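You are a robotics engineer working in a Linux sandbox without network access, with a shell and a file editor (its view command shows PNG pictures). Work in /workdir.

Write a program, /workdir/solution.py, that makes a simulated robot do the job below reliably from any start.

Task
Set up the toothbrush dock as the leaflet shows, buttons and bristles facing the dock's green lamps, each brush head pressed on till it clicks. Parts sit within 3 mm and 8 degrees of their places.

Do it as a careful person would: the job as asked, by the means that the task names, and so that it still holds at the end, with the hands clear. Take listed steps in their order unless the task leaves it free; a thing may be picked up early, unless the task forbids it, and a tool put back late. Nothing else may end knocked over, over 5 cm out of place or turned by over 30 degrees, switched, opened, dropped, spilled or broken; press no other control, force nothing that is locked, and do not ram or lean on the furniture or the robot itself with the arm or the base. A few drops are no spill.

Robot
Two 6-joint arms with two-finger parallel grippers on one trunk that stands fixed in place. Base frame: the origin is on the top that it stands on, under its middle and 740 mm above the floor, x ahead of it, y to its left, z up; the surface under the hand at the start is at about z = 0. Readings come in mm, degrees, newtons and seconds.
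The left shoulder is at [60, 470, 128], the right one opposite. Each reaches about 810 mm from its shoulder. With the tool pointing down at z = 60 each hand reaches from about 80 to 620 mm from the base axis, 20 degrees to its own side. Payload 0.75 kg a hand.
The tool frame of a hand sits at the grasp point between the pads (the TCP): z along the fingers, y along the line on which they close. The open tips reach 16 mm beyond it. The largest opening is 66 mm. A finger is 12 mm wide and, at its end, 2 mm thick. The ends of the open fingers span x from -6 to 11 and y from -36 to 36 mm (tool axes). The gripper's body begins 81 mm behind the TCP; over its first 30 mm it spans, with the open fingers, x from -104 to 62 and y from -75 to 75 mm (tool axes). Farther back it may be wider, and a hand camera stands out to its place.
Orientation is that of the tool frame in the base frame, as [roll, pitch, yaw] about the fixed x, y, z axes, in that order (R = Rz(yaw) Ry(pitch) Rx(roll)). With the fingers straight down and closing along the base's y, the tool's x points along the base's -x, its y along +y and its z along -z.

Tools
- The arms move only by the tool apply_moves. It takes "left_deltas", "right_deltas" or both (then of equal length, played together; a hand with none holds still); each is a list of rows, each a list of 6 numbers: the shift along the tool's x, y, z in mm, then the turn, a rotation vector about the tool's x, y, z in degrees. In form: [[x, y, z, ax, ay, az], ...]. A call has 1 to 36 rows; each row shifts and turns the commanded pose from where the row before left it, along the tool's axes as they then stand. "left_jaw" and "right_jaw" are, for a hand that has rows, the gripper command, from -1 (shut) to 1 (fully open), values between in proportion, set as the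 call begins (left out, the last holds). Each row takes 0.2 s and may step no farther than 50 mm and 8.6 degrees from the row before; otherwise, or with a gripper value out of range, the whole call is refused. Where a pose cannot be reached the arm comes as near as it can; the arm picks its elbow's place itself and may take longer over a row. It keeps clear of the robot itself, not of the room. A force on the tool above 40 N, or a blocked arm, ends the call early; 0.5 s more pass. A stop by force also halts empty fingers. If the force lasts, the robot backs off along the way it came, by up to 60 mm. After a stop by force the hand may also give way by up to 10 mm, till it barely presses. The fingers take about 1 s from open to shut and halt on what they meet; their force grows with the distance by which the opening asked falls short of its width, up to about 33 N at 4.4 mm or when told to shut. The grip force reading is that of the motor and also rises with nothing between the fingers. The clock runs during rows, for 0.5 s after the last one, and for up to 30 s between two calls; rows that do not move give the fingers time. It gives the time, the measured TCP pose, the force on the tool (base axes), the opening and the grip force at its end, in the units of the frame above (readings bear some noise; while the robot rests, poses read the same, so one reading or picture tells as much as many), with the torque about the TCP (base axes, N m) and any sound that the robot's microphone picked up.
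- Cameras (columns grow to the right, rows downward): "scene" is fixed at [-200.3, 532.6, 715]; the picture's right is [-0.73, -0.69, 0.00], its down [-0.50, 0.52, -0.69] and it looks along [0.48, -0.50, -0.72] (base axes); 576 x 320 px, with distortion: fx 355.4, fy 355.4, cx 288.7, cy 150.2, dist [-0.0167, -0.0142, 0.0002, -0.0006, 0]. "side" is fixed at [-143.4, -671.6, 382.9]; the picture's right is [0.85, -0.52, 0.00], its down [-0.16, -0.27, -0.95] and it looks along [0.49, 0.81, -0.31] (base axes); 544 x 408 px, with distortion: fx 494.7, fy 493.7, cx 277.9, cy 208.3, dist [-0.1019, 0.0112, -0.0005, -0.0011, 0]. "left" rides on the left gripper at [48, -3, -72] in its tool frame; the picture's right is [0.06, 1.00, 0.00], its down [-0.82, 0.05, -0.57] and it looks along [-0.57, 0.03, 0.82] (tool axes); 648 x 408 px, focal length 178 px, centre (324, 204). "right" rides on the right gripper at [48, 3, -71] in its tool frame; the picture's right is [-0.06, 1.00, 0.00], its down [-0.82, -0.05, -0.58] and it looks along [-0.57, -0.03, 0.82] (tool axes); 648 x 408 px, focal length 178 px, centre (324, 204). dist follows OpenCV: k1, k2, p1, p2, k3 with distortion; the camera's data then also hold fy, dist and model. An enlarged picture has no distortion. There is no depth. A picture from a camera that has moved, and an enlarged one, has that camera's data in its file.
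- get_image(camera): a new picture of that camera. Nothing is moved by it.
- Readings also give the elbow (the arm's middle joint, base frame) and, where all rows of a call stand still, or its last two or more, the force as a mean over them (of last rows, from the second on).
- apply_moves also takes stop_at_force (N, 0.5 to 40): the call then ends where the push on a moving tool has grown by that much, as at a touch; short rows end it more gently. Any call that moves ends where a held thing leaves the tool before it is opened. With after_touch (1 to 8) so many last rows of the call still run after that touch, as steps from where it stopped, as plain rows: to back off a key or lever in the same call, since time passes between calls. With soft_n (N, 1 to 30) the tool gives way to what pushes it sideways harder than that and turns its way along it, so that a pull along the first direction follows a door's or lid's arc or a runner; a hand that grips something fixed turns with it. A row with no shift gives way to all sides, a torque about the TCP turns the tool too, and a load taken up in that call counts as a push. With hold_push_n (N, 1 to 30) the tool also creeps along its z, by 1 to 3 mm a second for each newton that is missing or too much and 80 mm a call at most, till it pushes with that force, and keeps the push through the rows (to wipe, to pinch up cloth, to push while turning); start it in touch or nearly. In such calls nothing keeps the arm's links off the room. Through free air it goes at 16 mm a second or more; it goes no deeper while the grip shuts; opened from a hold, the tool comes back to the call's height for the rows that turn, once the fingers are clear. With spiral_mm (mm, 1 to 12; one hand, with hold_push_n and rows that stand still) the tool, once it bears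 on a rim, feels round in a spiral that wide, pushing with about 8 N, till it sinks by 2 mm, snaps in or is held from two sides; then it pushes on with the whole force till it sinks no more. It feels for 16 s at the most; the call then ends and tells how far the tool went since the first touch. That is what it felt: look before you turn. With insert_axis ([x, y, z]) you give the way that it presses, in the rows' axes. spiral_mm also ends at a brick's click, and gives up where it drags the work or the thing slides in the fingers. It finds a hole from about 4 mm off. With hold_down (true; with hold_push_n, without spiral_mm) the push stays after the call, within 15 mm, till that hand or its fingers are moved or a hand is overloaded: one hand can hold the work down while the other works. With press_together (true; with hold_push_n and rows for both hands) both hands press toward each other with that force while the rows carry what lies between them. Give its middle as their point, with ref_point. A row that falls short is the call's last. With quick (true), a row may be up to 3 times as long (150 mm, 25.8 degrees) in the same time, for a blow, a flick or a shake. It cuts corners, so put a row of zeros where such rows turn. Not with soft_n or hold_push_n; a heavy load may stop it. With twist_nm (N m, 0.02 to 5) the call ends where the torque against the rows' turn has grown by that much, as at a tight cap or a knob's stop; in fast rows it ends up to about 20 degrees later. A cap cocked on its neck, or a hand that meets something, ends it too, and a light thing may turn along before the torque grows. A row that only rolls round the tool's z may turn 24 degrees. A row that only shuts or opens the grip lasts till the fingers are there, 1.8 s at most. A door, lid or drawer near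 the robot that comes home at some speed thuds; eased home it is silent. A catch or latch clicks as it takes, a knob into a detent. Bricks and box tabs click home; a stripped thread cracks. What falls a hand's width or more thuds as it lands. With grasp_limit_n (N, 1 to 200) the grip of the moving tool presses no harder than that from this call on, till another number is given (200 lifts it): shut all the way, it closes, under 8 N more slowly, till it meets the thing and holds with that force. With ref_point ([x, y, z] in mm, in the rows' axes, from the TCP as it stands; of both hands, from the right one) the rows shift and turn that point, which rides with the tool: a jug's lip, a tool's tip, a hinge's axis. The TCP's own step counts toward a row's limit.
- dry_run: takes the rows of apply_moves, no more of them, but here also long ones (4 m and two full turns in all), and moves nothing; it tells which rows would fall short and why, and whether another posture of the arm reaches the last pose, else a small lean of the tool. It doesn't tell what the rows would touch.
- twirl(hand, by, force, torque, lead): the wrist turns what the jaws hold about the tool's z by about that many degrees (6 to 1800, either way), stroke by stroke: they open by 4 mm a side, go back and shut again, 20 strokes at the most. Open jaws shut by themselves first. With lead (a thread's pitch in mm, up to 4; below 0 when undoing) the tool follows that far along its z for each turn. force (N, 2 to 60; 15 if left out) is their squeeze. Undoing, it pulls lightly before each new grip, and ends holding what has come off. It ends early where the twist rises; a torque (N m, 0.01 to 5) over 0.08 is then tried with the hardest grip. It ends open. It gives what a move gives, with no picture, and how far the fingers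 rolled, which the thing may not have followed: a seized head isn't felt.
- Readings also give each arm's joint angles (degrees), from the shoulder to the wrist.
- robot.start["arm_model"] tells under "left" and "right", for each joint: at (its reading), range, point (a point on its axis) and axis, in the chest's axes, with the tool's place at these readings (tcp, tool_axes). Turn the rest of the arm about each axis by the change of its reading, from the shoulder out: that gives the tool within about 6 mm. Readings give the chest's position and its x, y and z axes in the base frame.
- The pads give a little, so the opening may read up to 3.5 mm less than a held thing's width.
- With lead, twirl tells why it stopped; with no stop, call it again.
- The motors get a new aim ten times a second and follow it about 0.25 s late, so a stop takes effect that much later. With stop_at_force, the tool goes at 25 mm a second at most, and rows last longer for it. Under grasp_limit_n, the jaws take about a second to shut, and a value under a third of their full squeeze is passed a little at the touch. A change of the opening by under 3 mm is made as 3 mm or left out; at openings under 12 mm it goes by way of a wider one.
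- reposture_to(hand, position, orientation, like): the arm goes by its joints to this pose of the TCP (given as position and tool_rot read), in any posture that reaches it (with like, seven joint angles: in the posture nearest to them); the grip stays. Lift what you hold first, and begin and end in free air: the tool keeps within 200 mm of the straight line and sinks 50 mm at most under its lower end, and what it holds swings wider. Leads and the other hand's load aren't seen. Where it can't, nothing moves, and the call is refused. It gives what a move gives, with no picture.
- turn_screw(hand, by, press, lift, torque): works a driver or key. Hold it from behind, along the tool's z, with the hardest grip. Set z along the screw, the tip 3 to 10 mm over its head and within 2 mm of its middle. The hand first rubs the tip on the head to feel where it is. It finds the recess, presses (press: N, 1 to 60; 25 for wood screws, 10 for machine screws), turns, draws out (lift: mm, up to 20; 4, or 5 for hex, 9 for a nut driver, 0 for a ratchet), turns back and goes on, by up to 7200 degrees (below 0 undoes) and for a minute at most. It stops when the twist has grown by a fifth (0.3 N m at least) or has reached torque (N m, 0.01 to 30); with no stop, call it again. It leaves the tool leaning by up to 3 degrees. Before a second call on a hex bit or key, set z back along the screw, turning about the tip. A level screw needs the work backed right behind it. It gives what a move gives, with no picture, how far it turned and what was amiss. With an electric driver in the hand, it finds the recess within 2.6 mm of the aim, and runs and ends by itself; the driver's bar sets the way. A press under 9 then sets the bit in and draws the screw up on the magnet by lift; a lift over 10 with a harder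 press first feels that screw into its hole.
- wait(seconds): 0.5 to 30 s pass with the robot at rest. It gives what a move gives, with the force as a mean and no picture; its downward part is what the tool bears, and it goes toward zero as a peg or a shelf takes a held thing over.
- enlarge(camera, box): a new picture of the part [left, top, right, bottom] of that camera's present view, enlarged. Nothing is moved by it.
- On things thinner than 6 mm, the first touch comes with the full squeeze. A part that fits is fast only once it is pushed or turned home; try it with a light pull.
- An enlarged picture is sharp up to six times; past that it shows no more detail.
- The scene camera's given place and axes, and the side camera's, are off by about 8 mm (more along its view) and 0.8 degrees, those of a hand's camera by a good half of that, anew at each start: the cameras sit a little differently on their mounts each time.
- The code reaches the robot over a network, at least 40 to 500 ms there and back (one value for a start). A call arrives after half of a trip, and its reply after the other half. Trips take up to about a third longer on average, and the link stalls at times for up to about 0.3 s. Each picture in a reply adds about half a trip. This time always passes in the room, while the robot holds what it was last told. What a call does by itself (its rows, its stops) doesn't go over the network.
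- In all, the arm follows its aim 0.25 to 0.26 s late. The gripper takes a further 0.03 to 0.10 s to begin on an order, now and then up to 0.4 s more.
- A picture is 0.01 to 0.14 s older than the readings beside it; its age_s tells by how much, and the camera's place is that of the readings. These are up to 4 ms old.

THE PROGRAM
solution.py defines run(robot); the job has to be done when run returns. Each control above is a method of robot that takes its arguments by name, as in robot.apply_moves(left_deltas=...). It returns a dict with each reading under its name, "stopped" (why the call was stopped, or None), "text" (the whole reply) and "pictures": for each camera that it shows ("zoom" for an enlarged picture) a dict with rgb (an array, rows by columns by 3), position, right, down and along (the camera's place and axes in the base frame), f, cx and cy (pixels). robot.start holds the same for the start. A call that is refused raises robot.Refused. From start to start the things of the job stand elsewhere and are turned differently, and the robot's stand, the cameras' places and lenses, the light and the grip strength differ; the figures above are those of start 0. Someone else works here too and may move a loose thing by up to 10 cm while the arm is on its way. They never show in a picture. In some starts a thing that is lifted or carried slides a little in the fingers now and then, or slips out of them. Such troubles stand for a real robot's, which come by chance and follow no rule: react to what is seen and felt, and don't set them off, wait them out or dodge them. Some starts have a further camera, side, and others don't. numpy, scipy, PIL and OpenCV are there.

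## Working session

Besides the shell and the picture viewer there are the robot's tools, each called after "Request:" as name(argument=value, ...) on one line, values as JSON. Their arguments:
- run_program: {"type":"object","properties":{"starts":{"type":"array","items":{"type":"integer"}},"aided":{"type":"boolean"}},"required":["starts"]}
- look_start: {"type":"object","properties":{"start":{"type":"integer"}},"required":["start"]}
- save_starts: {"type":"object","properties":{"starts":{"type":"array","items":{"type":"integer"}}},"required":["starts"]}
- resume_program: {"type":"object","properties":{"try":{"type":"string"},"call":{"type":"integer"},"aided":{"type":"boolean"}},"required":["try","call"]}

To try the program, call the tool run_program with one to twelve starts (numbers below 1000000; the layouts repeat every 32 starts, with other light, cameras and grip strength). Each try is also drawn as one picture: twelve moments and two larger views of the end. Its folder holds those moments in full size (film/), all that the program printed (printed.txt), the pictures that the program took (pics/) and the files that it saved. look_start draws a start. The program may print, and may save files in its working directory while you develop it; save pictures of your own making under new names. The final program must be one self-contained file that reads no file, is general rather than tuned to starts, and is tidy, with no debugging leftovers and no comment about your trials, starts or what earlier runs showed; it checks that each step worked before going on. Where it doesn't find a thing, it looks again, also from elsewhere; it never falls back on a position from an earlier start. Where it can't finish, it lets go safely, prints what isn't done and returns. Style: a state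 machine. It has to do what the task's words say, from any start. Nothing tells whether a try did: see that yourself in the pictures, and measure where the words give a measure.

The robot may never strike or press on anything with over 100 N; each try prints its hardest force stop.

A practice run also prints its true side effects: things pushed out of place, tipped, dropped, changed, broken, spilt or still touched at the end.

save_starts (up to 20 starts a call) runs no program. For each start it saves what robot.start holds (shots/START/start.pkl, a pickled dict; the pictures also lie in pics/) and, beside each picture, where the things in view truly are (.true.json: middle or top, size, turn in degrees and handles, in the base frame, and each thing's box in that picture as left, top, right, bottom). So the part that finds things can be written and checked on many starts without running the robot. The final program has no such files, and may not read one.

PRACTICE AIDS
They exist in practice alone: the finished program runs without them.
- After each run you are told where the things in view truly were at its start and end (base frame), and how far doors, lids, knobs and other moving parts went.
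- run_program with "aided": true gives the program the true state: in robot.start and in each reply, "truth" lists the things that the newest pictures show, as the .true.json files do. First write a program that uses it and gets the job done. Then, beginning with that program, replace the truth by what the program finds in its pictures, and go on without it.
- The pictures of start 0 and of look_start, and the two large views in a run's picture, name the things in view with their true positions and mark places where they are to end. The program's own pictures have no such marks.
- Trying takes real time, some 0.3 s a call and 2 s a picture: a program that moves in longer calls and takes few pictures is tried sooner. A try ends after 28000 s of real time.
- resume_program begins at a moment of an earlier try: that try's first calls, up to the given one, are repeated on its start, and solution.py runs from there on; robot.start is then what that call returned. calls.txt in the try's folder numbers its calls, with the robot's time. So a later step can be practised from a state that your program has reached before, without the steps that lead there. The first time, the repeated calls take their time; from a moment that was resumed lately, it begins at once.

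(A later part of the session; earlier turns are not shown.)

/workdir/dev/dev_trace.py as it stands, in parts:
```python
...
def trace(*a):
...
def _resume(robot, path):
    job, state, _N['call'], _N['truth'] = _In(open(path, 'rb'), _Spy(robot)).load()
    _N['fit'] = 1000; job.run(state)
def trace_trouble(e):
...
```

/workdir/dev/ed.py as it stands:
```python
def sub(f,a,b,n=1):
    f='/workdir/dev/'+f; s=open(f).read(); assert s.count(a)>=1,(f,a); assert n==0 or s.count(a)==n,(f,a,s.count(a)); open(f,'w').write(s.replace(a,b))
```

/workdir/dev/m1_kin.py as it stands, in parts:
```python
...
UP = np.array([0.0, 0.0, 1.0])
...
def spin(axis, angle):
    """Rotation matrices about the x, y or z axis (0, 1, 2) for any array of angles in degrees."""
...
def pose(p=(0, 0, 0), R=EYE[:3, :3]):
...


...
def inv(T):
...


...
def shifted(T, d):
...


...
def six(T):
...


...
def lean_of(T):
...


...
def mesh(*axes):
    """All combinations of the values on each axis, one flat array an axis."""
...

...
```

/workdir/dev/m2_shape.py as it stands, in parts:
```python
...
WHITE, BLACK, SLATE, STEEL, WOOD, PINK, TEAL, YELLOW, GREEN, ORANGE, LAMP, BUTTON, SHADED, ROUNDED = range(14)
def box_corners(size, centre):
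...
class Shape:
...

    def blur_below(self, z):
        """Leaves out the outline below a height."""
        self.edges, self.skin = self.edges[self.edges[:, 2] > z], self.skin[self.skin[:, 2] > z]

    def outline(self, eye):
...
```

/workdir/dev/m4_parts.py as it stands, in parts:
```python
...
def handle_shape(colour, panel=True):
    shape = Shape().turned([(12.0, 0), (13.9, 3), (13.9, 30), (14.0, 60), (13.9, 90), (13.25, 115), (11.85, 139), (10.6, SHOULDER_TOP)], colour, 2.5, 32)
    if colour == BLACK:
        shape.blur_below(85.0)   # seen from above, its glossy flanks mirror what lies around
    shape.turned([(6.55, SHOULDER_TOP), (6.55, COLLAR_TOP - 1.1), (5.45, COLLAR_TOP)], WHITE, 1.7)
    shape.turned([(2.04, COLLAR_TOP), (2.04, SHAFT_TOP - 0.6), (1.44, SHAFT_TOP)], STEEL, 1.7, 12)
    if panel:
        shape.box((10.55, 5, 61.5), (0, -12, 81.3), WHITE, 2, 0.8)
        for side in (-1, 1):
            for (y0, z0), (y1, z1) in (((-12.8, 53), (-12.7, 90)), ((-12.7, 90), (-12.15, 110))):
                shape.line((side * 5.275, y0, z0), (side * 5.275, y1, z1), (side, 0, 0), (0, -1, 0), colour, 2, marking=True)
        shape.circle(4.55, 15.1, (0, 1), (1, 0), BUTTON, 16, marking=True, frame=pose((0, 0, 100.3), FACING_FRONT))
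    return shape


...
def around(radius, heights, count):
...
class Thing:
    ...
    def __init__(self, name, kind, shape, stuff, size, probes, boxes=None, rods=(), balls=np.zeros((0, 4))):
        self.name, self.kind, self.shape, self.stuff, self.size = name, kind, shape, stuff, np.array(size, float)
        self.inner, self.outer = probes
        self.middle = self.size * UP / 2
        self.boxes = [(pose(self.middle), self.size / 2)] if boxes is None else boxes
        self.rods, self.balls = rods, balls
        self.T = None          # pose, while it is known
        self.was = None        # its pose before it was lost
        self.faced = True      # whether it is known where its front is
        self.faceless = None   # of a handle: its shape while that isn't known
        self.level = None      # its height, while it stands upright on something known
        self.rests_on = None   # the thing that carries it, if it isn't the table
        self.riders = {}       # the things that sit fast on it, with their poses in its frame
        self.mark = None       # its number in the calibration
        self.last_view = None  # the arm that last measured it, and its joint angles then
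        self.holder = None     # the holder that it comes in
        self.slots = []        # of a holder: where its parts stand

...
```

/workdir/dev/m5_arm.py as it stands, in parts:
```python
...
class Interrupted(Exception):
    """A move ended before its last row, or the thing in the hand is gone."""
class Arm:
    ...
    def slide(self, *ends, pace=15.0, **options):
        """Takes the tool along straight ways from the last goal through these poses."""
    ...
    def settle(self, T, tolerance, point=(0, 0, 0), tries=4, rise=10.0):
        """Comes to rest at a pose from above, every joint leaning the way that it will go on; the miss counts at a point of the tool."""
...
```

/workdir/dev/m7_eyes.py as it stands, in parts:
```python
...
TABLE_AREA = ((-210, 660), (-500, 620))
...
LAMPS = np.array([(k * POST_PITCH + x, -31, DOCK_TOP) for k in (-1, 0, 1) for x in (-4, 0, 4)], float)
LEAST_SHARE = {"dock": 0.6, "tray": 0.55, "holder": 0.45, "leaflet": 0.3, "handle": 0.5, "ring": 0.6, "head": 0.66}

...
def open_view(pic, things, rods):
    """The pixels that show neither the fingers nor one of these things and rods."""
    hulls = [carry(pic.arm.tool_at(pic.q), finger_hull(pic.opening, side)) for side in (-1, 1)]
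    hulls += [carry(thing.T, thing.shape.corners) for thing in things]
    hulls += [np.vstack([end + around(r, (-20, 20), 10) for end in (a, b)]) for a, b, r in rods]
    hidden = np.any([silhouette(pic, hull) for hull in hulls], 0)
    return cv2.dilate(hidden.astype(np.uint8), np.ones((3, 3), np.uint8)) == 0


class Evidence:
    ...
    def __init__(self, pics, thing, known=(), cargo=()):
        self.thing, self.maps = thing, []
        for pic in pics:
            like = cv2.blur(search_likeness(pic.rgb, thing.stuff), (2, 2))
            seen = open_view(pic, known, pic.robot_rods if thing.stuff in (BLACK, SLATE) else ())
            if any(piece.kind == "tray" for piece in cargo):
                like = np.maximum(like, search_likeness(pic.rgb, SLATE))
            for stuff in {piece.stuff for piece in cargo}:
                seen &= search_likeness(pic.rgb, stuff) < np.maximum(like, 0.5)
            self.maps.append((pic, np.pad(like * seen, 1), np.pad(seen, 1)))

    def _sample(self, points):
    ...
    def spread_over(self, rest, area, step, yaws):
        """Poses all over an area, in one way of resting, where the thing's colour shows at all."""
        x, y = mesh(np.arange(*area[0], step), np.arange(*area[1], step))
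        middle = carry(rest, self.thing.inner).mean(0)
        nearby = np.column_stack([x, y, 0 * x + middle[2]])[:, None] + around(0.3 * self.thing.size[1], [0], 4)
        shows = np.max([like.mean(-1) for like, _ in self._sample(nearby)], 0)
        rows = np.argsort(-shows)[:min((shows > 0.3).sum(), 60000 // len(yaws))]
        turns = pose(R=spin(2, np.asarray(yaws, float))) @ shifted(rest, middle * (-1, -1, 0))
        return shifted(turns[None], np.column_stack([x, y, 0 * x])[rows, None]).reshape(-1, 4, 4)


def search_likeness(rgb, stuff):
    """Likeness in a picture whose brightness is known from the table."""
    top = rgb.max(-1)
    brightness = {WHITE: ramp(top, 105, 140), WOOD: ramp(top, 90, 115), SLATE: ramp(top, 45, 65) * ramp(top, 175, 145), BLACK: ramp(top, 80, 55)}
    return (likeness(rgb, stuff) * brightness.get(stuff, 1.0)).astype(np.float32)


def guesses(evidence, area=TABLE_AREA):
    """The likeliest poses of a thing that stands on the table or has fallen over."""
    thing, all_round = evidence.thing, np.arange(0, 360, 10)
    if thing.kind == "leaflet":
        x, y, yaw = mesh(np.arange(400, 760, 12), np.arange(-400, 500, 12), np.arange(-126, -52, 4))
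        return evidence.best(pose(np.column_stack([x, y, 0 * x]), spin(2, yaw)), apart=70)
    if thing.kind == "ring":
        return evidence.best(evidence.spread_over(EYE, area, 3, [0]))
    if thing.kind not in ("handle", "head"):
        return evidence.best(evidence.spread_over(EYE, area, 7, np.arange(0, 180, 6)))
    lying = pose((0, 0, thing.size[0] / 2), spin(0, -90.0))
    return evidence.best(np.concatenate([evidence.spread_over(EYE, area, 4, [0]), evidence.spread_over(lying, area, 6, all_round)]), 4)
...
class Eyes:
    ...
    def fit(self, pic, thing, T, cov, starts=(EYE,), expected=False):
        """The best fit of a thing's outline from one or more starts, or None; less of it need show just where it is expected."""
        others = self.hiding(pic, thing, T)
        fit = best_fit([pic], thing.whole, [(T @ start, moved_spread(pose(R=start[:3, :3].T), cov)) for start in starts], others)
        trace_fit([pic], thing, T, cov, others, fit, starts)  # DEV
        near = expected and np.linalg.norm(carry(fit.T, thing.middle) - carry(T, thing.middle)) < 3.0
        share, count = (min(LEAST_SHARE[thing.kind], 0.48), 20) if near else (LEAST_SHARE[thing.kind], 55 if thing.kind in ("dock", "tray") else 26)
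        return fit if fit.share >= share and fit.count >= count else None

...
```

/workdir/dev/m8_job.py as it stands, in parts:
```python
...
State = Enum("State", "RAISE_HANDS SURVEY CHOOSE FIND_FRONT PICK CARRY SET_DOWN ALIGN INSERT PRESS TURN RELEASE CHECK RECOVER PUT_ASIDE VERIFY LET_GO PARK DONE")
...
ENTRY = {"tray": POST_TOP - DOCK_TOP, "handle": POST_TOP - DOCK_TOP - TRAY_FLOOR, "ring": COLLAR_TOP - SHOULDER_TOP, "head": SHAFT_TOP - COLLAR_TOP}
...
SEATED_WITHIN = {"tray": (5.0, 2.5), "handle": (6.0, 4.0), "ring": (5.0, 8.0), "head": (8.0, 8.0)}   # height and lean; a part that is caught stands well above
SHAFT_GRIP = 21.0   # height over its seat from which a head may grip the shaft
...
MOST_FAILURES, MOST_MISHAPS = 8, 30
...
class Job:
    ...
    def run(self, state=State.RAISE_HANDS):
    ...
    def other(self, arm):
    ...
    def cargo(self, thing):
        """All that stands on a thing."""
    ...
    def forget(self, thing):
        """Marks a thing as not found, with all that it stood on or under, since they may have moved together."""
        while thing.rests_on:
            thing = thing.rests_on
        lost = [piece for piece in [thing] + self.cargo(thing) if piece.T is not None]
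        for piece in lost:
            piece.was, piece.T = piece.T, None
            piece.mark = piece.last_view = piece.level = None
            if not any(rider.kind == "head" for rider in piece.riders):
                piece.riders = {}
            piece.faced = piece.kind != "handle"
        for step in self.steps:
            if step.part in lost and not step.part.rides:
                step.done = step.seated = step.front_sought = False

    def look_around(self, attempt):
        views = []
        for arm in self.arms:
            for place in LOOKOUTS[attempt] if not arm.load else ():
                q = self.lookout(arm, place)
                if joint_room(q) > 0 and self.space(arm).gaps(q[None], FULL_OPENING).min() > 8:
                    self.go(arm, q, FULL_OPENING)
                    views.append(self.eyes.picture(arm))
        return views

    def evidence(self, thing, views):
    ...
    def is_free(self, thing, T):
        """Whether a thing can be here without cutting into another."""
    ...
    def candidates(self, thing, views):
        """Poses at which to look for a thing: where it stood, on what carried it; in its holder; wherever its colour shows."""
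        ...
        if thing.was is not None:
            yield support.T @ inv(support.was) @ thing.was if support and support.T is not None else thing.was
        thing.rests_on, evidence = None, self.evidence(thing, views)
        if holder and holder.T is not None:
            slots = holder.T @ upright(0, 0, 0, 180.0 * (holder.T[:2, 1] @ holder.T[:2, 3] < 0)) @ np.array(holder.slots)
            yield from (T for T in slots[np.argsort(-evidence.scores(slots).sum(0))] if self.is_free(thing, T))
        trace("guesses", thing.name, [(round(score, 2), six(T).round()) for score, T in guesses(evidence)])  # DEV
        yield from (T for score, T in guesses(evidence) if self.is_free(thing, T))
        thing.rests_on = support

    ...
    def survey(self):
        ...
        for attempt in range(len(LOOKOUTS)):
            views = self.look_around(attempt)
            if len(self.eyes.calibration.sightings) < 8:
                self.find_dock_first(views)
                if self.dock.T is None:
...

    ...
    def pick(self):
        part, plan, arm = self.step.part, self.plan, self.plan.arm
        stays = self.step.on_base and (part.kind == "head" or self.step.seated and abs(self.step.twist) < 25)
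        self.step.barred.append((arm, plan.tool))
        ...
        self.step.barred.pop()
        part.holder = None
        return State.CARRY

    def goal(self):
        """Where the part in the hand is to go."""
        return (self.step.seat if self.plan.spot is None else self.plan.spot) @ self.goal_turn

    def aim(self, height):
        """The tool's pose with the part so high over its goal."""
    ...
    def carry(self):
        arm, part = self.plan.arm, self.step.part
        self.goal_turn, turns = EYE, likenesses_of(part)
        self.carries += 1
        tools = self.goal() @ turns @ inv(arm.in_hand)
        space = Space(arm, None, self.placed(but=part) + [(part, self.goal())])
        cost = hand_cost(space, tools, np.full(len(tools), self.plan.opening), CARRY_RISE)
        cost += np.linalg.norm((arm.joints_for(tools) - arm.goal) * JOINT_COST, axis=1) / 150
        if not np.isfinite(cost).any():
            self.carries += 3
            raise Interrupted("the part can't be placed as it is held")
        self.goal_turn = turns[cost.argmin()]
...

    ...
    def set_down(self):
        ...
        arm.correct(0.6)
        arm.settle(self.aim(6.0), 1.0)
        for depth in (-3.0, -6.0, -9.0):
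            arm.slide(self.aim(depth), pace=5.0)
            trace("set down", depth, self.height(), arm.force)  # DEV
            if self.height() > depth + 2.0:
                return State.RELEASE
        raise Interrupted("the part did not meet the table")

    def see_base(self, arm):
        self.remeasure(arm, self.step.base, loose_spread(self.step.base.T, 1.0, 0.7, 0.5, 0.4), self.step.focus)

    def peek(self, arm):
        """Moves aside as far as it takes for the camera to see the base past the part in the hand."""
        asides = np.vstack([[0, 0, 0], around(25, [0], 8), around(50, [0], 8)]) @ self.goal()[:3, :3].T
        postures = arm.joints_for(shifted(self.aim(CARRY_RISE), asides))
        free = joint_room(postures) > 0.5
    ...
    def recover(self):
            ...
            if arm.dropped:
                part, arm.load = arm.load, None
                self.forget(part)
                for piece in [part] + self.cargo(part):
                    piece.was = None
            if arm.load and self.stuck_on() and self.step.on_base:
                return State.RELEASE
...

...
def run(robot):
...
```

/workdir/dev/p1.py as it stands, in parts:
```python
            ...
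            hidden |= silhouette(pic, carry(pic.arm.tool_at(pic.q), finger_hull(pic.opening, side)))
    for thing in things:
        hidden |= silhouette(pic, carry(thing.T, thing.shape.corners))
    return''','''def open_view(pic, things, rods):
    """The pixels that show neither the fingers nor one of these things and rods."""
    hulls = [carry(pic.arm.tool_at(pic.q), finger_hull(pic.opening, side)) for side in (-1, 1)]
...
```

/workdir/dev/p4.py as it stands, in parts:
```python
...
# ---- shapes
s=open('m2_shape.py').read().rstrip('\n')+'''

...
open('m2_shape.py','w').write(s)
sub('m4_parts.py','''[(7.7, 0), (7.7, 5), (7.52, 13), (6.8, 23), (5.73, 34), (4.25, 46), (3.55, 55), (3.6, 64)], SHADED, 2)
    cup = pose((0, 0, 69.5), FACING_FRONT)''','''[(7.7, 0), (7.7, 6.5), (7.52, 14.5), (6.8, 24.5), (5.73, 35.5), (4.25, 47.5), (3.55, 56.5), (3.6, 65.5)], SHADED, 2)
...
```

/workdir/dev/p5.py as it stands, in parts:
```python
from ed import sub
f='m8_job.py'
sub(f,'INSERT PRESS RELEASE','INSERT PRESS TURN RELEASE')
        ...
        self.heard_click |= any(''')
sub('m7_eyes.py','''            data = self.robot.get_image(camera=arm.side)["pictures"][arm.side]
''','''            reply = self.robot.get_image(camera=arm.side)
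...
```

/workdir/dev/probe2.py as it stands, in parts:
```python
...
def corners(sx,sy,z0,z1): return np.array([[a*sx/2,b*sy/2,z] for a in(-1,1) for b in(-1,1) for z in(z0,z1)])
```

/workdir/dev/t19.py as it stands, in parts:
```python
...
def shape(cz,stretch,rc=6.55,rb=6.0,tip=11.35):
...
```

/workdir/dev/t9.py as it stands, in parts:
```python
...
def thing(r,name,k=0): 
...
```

```bash
cd /workdir/dev && mkdir -p bak4 && cp m*.py bak4/ && cat > /tmp/e1.py <<'EOF'
from ed import sub
# 1 gentle lowering
sub('m8_job.py','''        arm.settle(self.aim(6.0), 1.0)
        for depth in (-3.0, -6.0, -9.0):
            arm.slide(self.aim(depth), pace=5.0)
            trace("set down", depth, self.height(), arm.force)  # DEV
            if self.height() > depth + 2.0:
                return State.RELEASE
        raise Interrupted("the part did not meet the table")
''','''        arm.settle(self.aim(6.0), 1.0)
        if not self.lower(1.0, -1.0, -3.0, -5.0, -7.0, -9.0):
            raise Interrupted("the part did not meet the table")
        return State.RELEASE

    def lower(self, *heights):
        """Lowers the part through these heights over its goal till something bears it, and tells whether something does."""
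        arm = self.plan.arm
        for height in heights:
            arm.slide(self.aim(height), pace=4.0)
            trace("lower", height, self.height(), arm.force)  # DEV
            if arm.force[2] > 8 or height <= -3 and self.height() > height + 2:
                return True
        return False
''')
sub('m8_job.py','''        arm, part = self.plan.arm, self.step.part
        for height, caught in ((ENTRY[part.kind] - 6.5, ENTRY[part.kind] - 2.7), (-2.5, SEATED_WITHIN[part.kind][0])):
            arm.slide(self.aim(height), pace=4.0)
            trace("insert", height, self.height(), arm.force, arm.goal - arm.q)  # DEV
            if self.height() > caught:
                raise Interrupted("the part does not go on")
            if part.kind == "head":
                return State.PRESS
        return State.RELEASE
''','''        kind = self.step.part.kind
        self.lower(ENTRY[kind] - 3.5, ENTRY[kind] - 6.5)
        if self.height() > ENTRY[kind] - 2.7:
            raise Interrupted("the part does not go on")
        if kind == "head":
            return State.PRESS
        self.lower(0.5, -2.5)
        if self.height() > SEATED_WITHIN[kind][0]:
            raise Interrupted("the part does not go down")
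        return State.RELEASE
''')
# 2 fronts
sub('m8_job.py','''            piece.faced = piece.kind != "handle"
''','')
sub('m8_job.py','''        thing.rests_on, evidence = None, self.evidence(thing, views)
''','''        thing.rests_on, thing.faced, evidence = None, thing.kind != "handle", self.evidence(thing, views)
''')
sub('m8_job.py','(holder.T[:2, 1] @ holder.T[:2, 3] < 0)','(holder.T[0, 1] < 0)')
sub('m8_job.py','''self.step.seated and abs(self.step.twist) < 25)''','''self.step.seated and part.faced and abs(self.step.twist) < 25)''')
sub('m8_job.py','''        part.holder = None
        return State.CARRY
''','''        part.holder = None
        if not part.faced and plan.spot is None and self.step.failures < MOST_FAILURES // 2:
            self.step.failures += 2
            return State.PUT_ASIDE
        return State.CARRY
''')
# 3 outline
sub('m2_shape.py','''    def blur_below(self, z):
        """Leaves out the outline below a height."""
        self.edges, self.skin = self.edges[self.edges[:, 2] > z], self.skin[self.skin[:, 2] > z]
''','''    def thin_below(self, z, thirds):
        """Keeps only so many thirds of the outline below a height."""
        self.edges, self.skin = (rows[(rows[:, 2] > z) | (np.arange(len(rows)) % 3 < thirds)] for rows in (self.edges, self.skin))
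''')
sub('m4_parts.py','''    if colour == BLACK:
        shape.blur_below(85.0)   # seen from above, its glossy flanks mirror what lies around
''','''    shape.thin_below(85.0, 0 if colour == BLACK else 1)   # seen from above, its glossy flanks mirror what lies around
''')
sub('m7_eyes.py','min(LEAST_SHARE[thing.kind], 0.48), 20)','min(LEAST_SHARE[thing.kind], 0.42 if thing.kind == "handle" else 0.48), 20)')
# 4 search
sub('m7_eyes.py','''    hulls += [carry(thing.T, thing.shape.corners) for thing in things]
''','''    for thing in things:
        grown = thing.shape.corners[:, None] + box_corners([BLUR.get(thing.kind, 0.0)] * 3, 0)
        hulls.append(carry(thing.T, grown.reshape(-1, 3) if thing.kind in BLUR else thing.shape.corners))
''')
sub('m7_eyes.py','''LEAST_SHARE = {''','''BLUR = {"leaflet": 40.0, "dock": 6.0}          # by which a white thing's place in a picture is in doubt
LEAST_SHARE = {''')
sub('m7_eyes.py','''        self.thing, self.maps = thing, []
        for pic in pics:
            like = cv2.blur(search_likeness(pic.rgb, thing.stuff), (2, 2))
            seen = open_view(pic, known, pic.robot_rods if thing.stuff in (BLACK, SLATE) else ())
''','''        self.thing, self.maps = thing, []
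        self.floors = [other for other in known if other.kind in FLAT_KINDS and thing.kind not in ("dock", "holder")]
        hiding = [other for other in known if other not in self.floors or other.stuff == thing.stuff or other.stuff == SLATE and thing.stuff == BLACK]
        for pic in pics:
            like = cv2.blur(search_likeness(pic.rgb, thing.stuff), (2, 2))
            seen = open_view(pic, hiding, pic.robot_rods if thing.stuff in (BLACK, SLATE) else ())
''')
sub('m7_eyes.py','''        x, y = mesh(np.arange(*area[0], step), np.arange(*area[1], step))
        middle = carry(rest, self.thing.inner).mean(0)
        nearby = np.column_stack([x, y, 0 * x + middle[2]])[:, None] + around(0.3 * self.thing.size[1], [0], 4)
        shows = np.max([like.mean(-1) for like, _ in self._sample(nearby)], 0)
        rows = np.argsort(-shows)[:min((shows > 0.3).sum(), 60000 // len(yaws))]
        turns = pose(R=spin(2, np.asarray(yaws, float))) @ shifted(rest, middle * (-1, -1, 0))
        return shifted(turns[None], np.column_stack([x, y, 0 * x])[rows, None]).reshape(-1, 4, 4)
''','''        x, y = mesh(np.arange(*area[0], step), np.arange(*area[1], step))
        spots, middle = np.column_stack([x, y, 0 * x]), carry(rest, self.thing.inner).mean(0)
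        nearby = (spots + np.outer(self.ground(spots) + middle[2], UP))[:, None] + around(0.3 * self.thing.size[1], [0], 4)
        shows = np.max([like.mean(-1) for like, _ in self._sample(nearby)], 0)
        rows = np.argsort(-shows)[:min((shows > 0.3).sum(), 60000 // len(yaws))]
        turns = pose(R=spin(2, np.asarray(yaws, float))) @ shifted(rest, middle * (-1, -1, 0))
        poses = shifted(turns[None], spots[rows, None]).reshape(-1, 4, 4)
        return self.propped(poses) if lean_of(rest) > 40 else shifted(poses, np.outer(self.ground(poses[:, :3, 3]), UP))

    def ground(self, points):
        """The height of what lies beneath these points."""
        heights = np.zeros(points.shape[:-1])
        for floor in self.floors:
            for place, half in floor.boxes:
                over = (np.abs(carry(inv(floor.T @ place), points)[..., :2]) < np.maximum(half[:2], 5)).all(-1)
                heights = np.maximum(heights, over * ((floor.T @ place)[2, 3] + half[2]))
        return heights

    def propped(self, poses):
        """The poses of a lying thing, raised and tilted onto the highest two places that can bear its middle."""
        along, middle = np.linspace(0, self.thing.inner[:, 2].max() + 5, 10), self.thing.inner.mean(0)
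        heights, (a, b) = self.ground(carry(poses, np.outer(along, UP))), mesh(np.arange(5), np.arange(5, 10)).astype(int)
        slopes = (heights[:, b] - heights[:, a]) / (along[b] - along[a])
        rises = heights[:, a] + slopes * (middle[2] - along[a])
        slope, rise = (v[np.arange(len(poses)), rises.argmax(1)] for v in (slopes, rises))
        return shifted(poses @ pose(middle, spin(0, np.degrees(np.arctan(slope)))) @ pose(-middle), np.outer(rise, UP))
''')
sub('m7_eyes.py','''LEAST_SHARE = {''','''FLAT_KINDS = ("dock", "holder", "tray")
LEAST_SHARE = {''')
EOF
PYTHONPATH=. python3 /tmp/e1.py; sed -n 1,75p m1_kin.py; cat build.py t16.py
```

```text
import numpy as np  # BUILD-TOP
import cv2  # BUILD-TOP
from scipy.spatial.transform import Rotation  # BUILD-TOP
# ---------------------------------------------------------------- poses

EYE = np.eye(4)
UP = np.array([0.0, 0.0, 1.0])


def unit(v):
    v = np.asarray(v, float)
    return v / np.maximum(np.linalg.norm(v, axis=-1, keepdims=True), 1e-12)


def wrap(angle):
    return (angle + 180.0) % 360.0 - 180.0


def ramp(x, lo, hi):
    return np.clip((x - lo) / (hi - lo), 0, 1)


def rot(vec):
    """Rotation matrix of a rotation vector in degrees."""
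    return cv2.Rodrigues(np.radians(np.asarray(vec, float)))[0]


def spin(axis, angle):
    """Rotation matrices about the x, y or z axis (0, 1, 2) for any array of angles in degrees."""
    angle = np.radians(angle)
    i, j = (axis + 1) % 3, (axis + 2) % 3
    R = np.zeros(np.shape(angle) + (3, 3))
    R[..., axis, axis] = 1
    R[..., i, i] = R[..., j, j] = np.cos(angle)
    R[..., j, i], R[..., i, j] = np.sin(angle), -np.sin(angle)
    return R


def pose(p=(0, 0, 0), R=EYE[:3, :3]):
    T = np.zeros(np.broadcast_shapes(np.shape(p)[:-1], np.shape(R)[:-2]) + (4, 4))
    T[..., :3, :3], T[..., :3, 3], T[..., 3, 3] = R, p, 1
    return T


def upright(x, y, z, yaw):
    return pose((x, y, z), spin(2, yaw))


def inv(T):
    R = np.swapaxes(T[..., :3, :3], -1, -2)
    return pose(-(R @ T[..., :3, 3:])[..., 0], R)


def carry(T, points):
    points = np.asarray(points, float)
    if T.ndim == 2:
        return points @ T[:3, :3].T + T[:3, 3]
    return points @ np.swapaxes(T[..., :3, :3], -1, -2) + T[..., None, :3, 3]


def shifted(T, d):
    return pose(T[..., :3, 3] + d, T[..., :3, :3])


def turned_about(T, point, R):
    return pose(point, R) @ pose(-np.asarray(point, float)) @ T


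def step_of(v):
    """Pose of a shift (mm) and a rotation vector (degrees)."""
    return pose(v[:3], rot(v[3:6]))


def six(T):
    return np.concatenate([T[..., :3, 3], Rotation.from_matrix(T[..., :3, :3]).as_rotvec(degrees=True)], -1)
import sys,re
final='final' in sys.argv; extra=[a for a in sys.argv[1:] if a.endswith('.py')]
mods=['m1_kin','m2_shape','m3_edge','m4_parts','m5_arm','m6_space','m7_eyes','m8_job']
top,body=[],[]
for m in mods:
    for l in open(f'/workdir/dev/{m}.py').read().rstrip().split('\n')+['','']:
        if l.endswith('# BUILD-DROP') or (final and l.endswith('# DEV')): continue
        if l.endswith('# BUILD-TOP'): top.append(l.replace('  # BUILD-TOP','')); continue
        body.append(l)
top=sorted(set(top),key=lambda l:('scipy' in l,'enum' not in l and 'contextlib' not in l,l))
head=open('/workdir/dev/head.txt').read()
src=head+'\n'.join(top)+'\n\n'+'\n'.join(body).rstrip()+'\n'
if not final:
    src=src.replace('    Job(robot).run()','    Job(_Spy(robot)).run()')+'\n'+open('/workdir/dev/dev_trace.py').read()
    for a in sys.argv[1:]:
        if '@' in a:
            import glob
            r,n=a.split('@'); src+=f"\ndef run(robot): _resume(robot, '{glob.glob('/workdir/runs/'+r+'*')[0]}/st/{n}.pkl')\n"
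    for e in extra: src+='\n'+open('/workdir/dev/'+e).read()
else: src=src.replace(' as trouble:',':')
compile(src,'solution.py','exec'); open('/workdir/solution.py','w').write(src); print(len(src.splitlines()),'lines')
import sys, importlib.util, numpy as np
spec=importlib.util.spec_from_file_location('sol','/workdir/solution.py'); S=importlib.util.module_from_spec(spec); sys.modules['sol']=S
import os; os.chdir('/tmp'); spec.loader.exec_module(S)
import glob
def load(run,n):
    class R: start={}; Refused=Exception
    return S._In(open(glob.glob(f'/workdir/runs/{run}*')[0]+f'/st/{n}.pkl','rb'), None).load()[0]
if __name__=='__main__':
  for n in (62,84,102,124):
    job=load('018',n); a=job.arms[1]; q=a.q
    sh,el,wr=S.link_points(a,q); b=S.hand_balls(66); P=S.carry(a.tool,b[:,:3])
    g=[S.Space._to_rod(P[None,k:k+1],b[k:k+1,3],sh,el,0)[0] for k in range(len(P))]
    print(n,q.round(),sh.round(),el.round(),wr.round(),a.tool[:3,3].round(),min(g),b[np.argmin(g)], job.space(a).gaps(q[None],66)[0,:3])
```

```bash
cd /workdir/dev && cat > /tmp/e2.py <<'EOF'
from ed import sub
sub('m7_eyes.py','''if other.kind in FLAT_KINDS and thing.kind not in ("dock", "holder")]''','''if other.kind in FLAT_KINDS and thing.fell_at is not None]''')
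sub('m4_parts.py','''        self.faced = True      # whether''','''        self.fell_at = None    # where it left the fingers, if it did
        self.faced = True      # whether''')
sub('m8_job.py','''        trace("guesses", thing.name, [(round(score, 2), six(T).round()) for score, T in guesses(evidence)])  # DEV
        yield from (T for score, T in guesses(evidence) if self.is_free(thing, T))
''','''        for area in [TABLE_AREA] if thing.fell_at is None else [thing.fell_at[:2, None] + (-130, 130), TABLE_AREA]:
            trace("guesses", thing.name, [(round(score, 2), six(T).round()) for score, T in guesses(evidence, area)])  # DEV
            yield from (T for score, T in guesses(evidence, area) if self.is_free(thing, T))
''')
sub('m8_job.py','''                part, arm.load = arm.load, None
                self.forget(part)
                for piece in [part] + self.cargo(part):
                    piece.was = None
''','''                self.note_drop(arm)
''')
sub('m8_job.py','''    def look_around(self, attempt):
''','''    def note_drop(self, arm):
        """Marks the part that left the fingers as not found; over its seat, it may have fallen into place."""
        part, arm.load, on_base = arm.load, None, self.step.on_base
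        pieces = [part] + self.cargo(part)
        self.forget(part)
        for piece in pieces:
            piece.fell_at, piece.was = piece.was[:3, 3], None
        if on_base:
            part.was = self.step.seat @ self.goal_turn @ pose(SHAFT_GRIP * UP * (part.kind == "head"))

    def look_around(self, attempt):
''')
sub('dev_trace.py','''    _N['fit'] = 1000; job.run(state)''','''    for t in job.things:
        if not hasattr(t, 'fell_at'): t.fell_at = None
    _N['fit'] = 1000; job.run(state)''')
EOF
PYTHONPATH=. python3 /tmp/e2.py; grep -n "STATE" /workdir/runs/024*start11*/log.txt | sed -n '/^[0-9]*:\[4[4-7]/p' | cut -c1-120; python3 build.py 024_start11@461
```

```text
845:[442 t696] STATE CHECK brush head 2 real 447 cpu 41
850:[444 t696] STATE CHOOSE brush head 2 real 448 cpu 42
852:[444 t696] STATE PICK brush head 3 real 448 cpu 42
876:[458 t721] STATE CARRY brush head 3 real 460 cpu 42
880:[459 t724] STATE RECOVER brush head 3 real 461 cpu 42
883:[461 t727] STATE SURVEY brush head 3 real 462 cpu 42
2356 lines
```

```bash
cd /workdir/dev && python3 build.py 024_start11@459
```

```text
2356 lines
```

Request:
resume_program(try="024_start11", call=459, aided=true)

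```text
start 11: the program ran to its end; ended at 1229 s after 394 calls; force stops 0; side effects: none; picture: runs/025_start11/film.png
truly, at the start (base frame, mm): toothbrush dock middle [354.0, 120.0, 21.0], turned 102.0 degrees; drip tray middle [226.0, 398.0, 8.0], turned -158.0 degrees; pink toothbrush handle middle [421.0, 346.0, 93.0], turned -91.0 degrees; yellow name ring middle [242.0, 46.0, 5.0], turned -36.0 degrees; black toothbrush handle middle [453.0, 472.0, 93.0], turned -127.0 degrees; green name ring middle [407.0, -262.0, 5.0], turned -85.0 degrees; teal toothbrush handle middle [437.0, 409.0, 93.0], turned -97.0 degrees; orange name ring middle [230.0, -96.0, 5.0], turned 0.0 degrees; brush head middle [373.0, -51.0, 50.0], turned -107.0 degrees; brush head middle [356.0, -104.0, 50.0], turned -107.0 degrees; brush head middle [340.0, -156.0, 50.0], turned -107.0 degrees; peg board middle [358.0, -104.0, 14.0], turned -107.0 degrees; handle block middle [437.0, 409.0, 12.0], turned -105.0 degrees; leaflet middle [592.0, 57.0, 133.0], turned -82.0 degrees
truly, at the end (base frame, mm): toothbrush dock middle [354.0, 120.0, 21.0], turned 102.0 degrees; drip tray middle [349.0, 118.0, 32.0], turned -78.0 degrees; pink toothbrush handle middle [361.0, 61.0, 116.0], turned 102.0 degrees; yellow name ring middle [361.0, 61.0, 173.0], turned 85.0 degrees; black toothbrush handle middle [349.0, 119.0, 116.0], turned 101.0 degrees; green name ring middle [349.0, 119.0, 173.0], turned 6.0 degrees; teal toothbrush handle middle [336.0, 178.0, 116.0], turned 102.0 degrees; orange name ring middle [337.0, 178.0, 173.0], turned -37.0 degrees; brush head middle [426.0, -13.0, 14.0], turned -51.0 degrees; brush head middle [363.0, 61.0, 215.0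], turned 100.0 degrees; brush head middle [351.0, 119.0, 216.0], turned 102.0 degrees; handle block middle [431.0, 410.0, 12.0], turned -104.0 degrees
Not in place: brush head 3
```

```bash
cd /workdir/dev && grep -v " mv \|resid\|errors\|settle" /workdir/runs/025_start11/log.txt | grep -v "  survey" | cut -c1-230 | head -70
```

```text
[459 t724] STATE RECOVER brush head 3 real 303 cpu 0
[461 t727] STATE SURVEY brush head 3 real 304 cpu 0
[474 t746] BUG Traceback (most recent call last):
  File "solution.py", line 1724, in run
    state = getattr(self, state.name.lower())()
  File "solution.py", line 1994, in survey
    self.find(thing, views)
    ~~~~~~~~~^^^^^^^^^^^^^^
  File "solution.py", line 1920, in find
    for T in self.candidates(thing, views):
             ~~~~~~~~~~~~~~~^^^^^^^^^^^^^^
  File "solution.py", line 1915, in candidates
    trace("guesses", thing.name, [(round(score, 2), six(T).round()) for score, T in guesses(evidence, area)])  # DEV
                                                                                    ~~~~~~~^^^^^^^^^^^^^^^^
  File "solution.py", line 1401, in guesses
    return evidence.best(np.concatenate([evidence.spread_over(EYE, area, 4, [0]), evidence.spread_over(lying, area, 6, all_round)]), 4)
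                                                                                  ~~~~~~~~~~~~~~~~~~~~^^^^^^^^^^^^^^^^^^^^^^^^^^^
  File "solution.py", line 1362, in spread_over
    return self.propped(poses) if lean_of(rest) > 40 else shifted(poses, np.outer(self.ground(poses[:, :3, 3]), UP))
           ~~~~~~~~~~~~^^^^^^^
  File "solution.py", line 1376, in propped
    heights, (a, b) = self.ground(carry(poses, np.outer(along, UP))), mesh(np.arange(5), np.arange(5, 10)).astype(int)
                                                                      ^^^^^^^^^^^^^^^^^^^^^^^^^^^^^^^^^^^^^^^^^^^
AttributeError: 'list' object has no attribute 'astype'

[474 t746] STATE RECOVER brush head 3 real 313 cpu 1
[474 t746] STATE SURVEY brush head 3 real 313 cpu 1
[488 t764] BUG Traceback (most recent call last):
  File "solution.py", line 1724, in run
    state = getattr(self, state.name.lower())()
  File "solution.py", line 1994, in survey
    self.find(thing, views)
    ~~~~~~~~~^^^^^^^^^^^^^^
  File "solution.py", line 1920, in find
    for T in self.candidates(thing, views):
             ~~~~~~~~~~~~~~~^^^^^^^^^^^^^^
  File "solution.py", line 1915, in candidates
    trace("guesses", thing.name, [(round(score, 2), six(T).round()) for score, T in guesses(evidence, area)])  # DEV
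                                                                                    ~~~~~~~^^^^^^^^^^^^^^^^
  File "solution.py", line 1401, in guesses
    return evidence.best(np.concatenate([evidence.spread_over(EYE, area, 4, [0]), evidence.spread_over(lying, area, 6, all_round)]), 4)
                                                                                  ~~~~~~~~~~~~~~~~~~~~^^^^^^^^^^^^^^^^^^^^^^^^^^^
  File "solution.py", line 1362, in spread_over
    return self.propped(poses) if lean_of(rest) > 40 else shifted(poses, np.outer(self.ground(poses[:, :3, 3]), UP))
           ~~~~~~~~~~~~^^^^^^^
  File "solution.py", line 1376, in propped
    heights, (a, b) = self.ground(carry(poses, np.outer(along, UP))), mesh(np.arange(5), np.arange(5, 10)).astype(int)
                                                                      ^^^^^^^^^^^^^^^^^^^^^^^^^^^^^^^^^^^^^^^^^^^
AttributeError: 'list' object has no attribute 'astype'

[488 t764] STATE RECOVER brush head 3 real 322 cpu 1
[488 t764] STATE SURVEY brush head 3 real 322 cpu 1
[502 t781] BUG Traceback (most recent call last):
  File "solution.py", line 1724, in run
    state = getattr(self, state.name.lower())()
  File "solution.py", line 1994, in survey
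    self.find(thing, views)
    ~~~~~~~~~^^^^^^^^^^^^^^
  File "solution.py", line 1920, in find
    for T in self.candidates(thing, views):
             ~~~~~~~~~~~~~~~^^^^^^^^^^^^^^
  File "solution.py", line 1915, in candidates
    trace("guesses", thing.name, [(round(score, 2), six(T).round()) for score, T in guesses(evidence, area)])  # DEV
                                                                                    ~~~~~~~^^^^^^^^^^^^^^^^
  File "solution.py", line 1401, in guesses
    return evidence.best(np.concatenate([evidence.spread_over(EYE, area, 4, [0]), evidence.spread_over(lying, area, 6, all_round)]), 4)
                                                                                  ~~~~~~~~~~~~~~~~~~~~^^^^^^^^^^^^^^^^^^^^^^^^^^^
  File "solution.py", line 1362, in spread_over
    return self.propped(poses) if lean_of(rest) > 40 else shifted(poses, np.outer(self.ground(poses[:, :3, 3]), UP))
           ~~~~~~~~~~~~^^^^^^^
```

```bash
cd /workdir/dev && cat > /tmp/e3.py <<'EOF'
from ed import sub
sub('m7_eyes.py','''mesh(np.arange(5), np.arange(5, 10)).astype(int)''','''np.mgrid[:5, 5:10].reshape(2, -1)''')
sub('m8_job.py','''            views = self.look_around(attempt)
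''','''            views = self.look_around(attempt)
            trace_views(self, views)  # DEV
''')
EOF
PYTHONPATH=. python3 /tmp/e3.py; cat >> dev_trace.py <<'EOF'
def trace_views(job, views):
    if _N['call'] < 60: return
    os.makedirs('views', exist_ok=True)
    pickle.dump([dict(png=cv2.imencode('.png', p.raw.astype(np.uint8))[1], gain=(p.rgb.sum((0, 1)) / p.raw.sum((0, 1))), f=p.f, centre=p.centre, camera=p.camera, q=p.q, side=p.arm.side, opening=p.opening, rods=p.robot_rods) for p in views], open(f"views/{_N['call']}.pkl", 'wb'))
EOF
python3 build.py 024_start11@459
```

```text
2361 lines
```

Request:
resume_program(try="024_start11", call=459, aided=true)

```text
start 11: the program ran to its end; ended at 875 s after 88 calls; force stops 0; side effects: none; picture: runs/026_start11/film.png
truly, at the start (base frame, mm): toothbrush dock middle [354.0, 120.0, 21.0], turned 102.0 degrees; drip tray middle [226.0, 398.0, 8.0], turned -158.0 degrees; pink toothbrush handle middle [421.0, 346.0, 93.0], turned -91.0 degrees; yellow name ring middle [242.0, 46.0, 5.0], turned -36.0 degrees; black toothbrush handle middle [453.0, 472.0, 93.0], turned -127.0 degrees; green name ring middle [407.0, -262.0, 5.0], turned -85.0 degrees; teal toothbrush handle middle [437.0, 409.0, 93.0], turned -97.0 degrees; orange name ring middle [230.0, -96.0, 5.0], turned 0.0 degrees; brush head middle [373.0, -51.0, 50.0], turned -107.0 degrees; brush head middle [356.0, -104.0, 50.0], turned -107.0 degrees; brush head middle [340.0, -156.0, 50.0], turned -107.0 degrees; peg board middle [358.0, -104.0, 14.0], turned -107.0 degrees; handle block middle [437.0, 409.0, 12.0], turned -105.0 degrees; leaflet middle [592.0, 57.0, 133.0], turned -82.0 degrees
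truly, at the end (base frame, mm): toothbrush dock middle [354.0, 120.0, 21.0], turned 102.0 degrees; drip tray middle [349.0, 118.0, 32.0], turned -78.0 degrees; pink toothbrush handle middle [361.0, 61.0, 116.0], turned 102.0 degrees; yellow name ring middle [361.0, 61.0, 173.0], turned 85.0 degrees; black toothbrush handle middle [349.0, 119.0, 116.0], turned 102.0 degrees; green name ring middle [349.0, 119.0, 173.0], turned 6.0 degrees; teal toothbrush handle middle [337.0, 178.0, 116.0], turned 102.0 degrees; orange name ring middle [337.0, 177.0, 173.0], turned -38.0 degrees; brush head middle [422.0, 115.0, 7.0], turned 114.0 degrees; brush head middle [363.0, 61.0, 215.0], turned 100.0 degrees; brush head middle [351.0, 119.0, 216.0], turned 102.0 degrees; handle block middle [431.0, 410.0, 12.0], turned -104.0 degrees
Not in place: brush head 3
```

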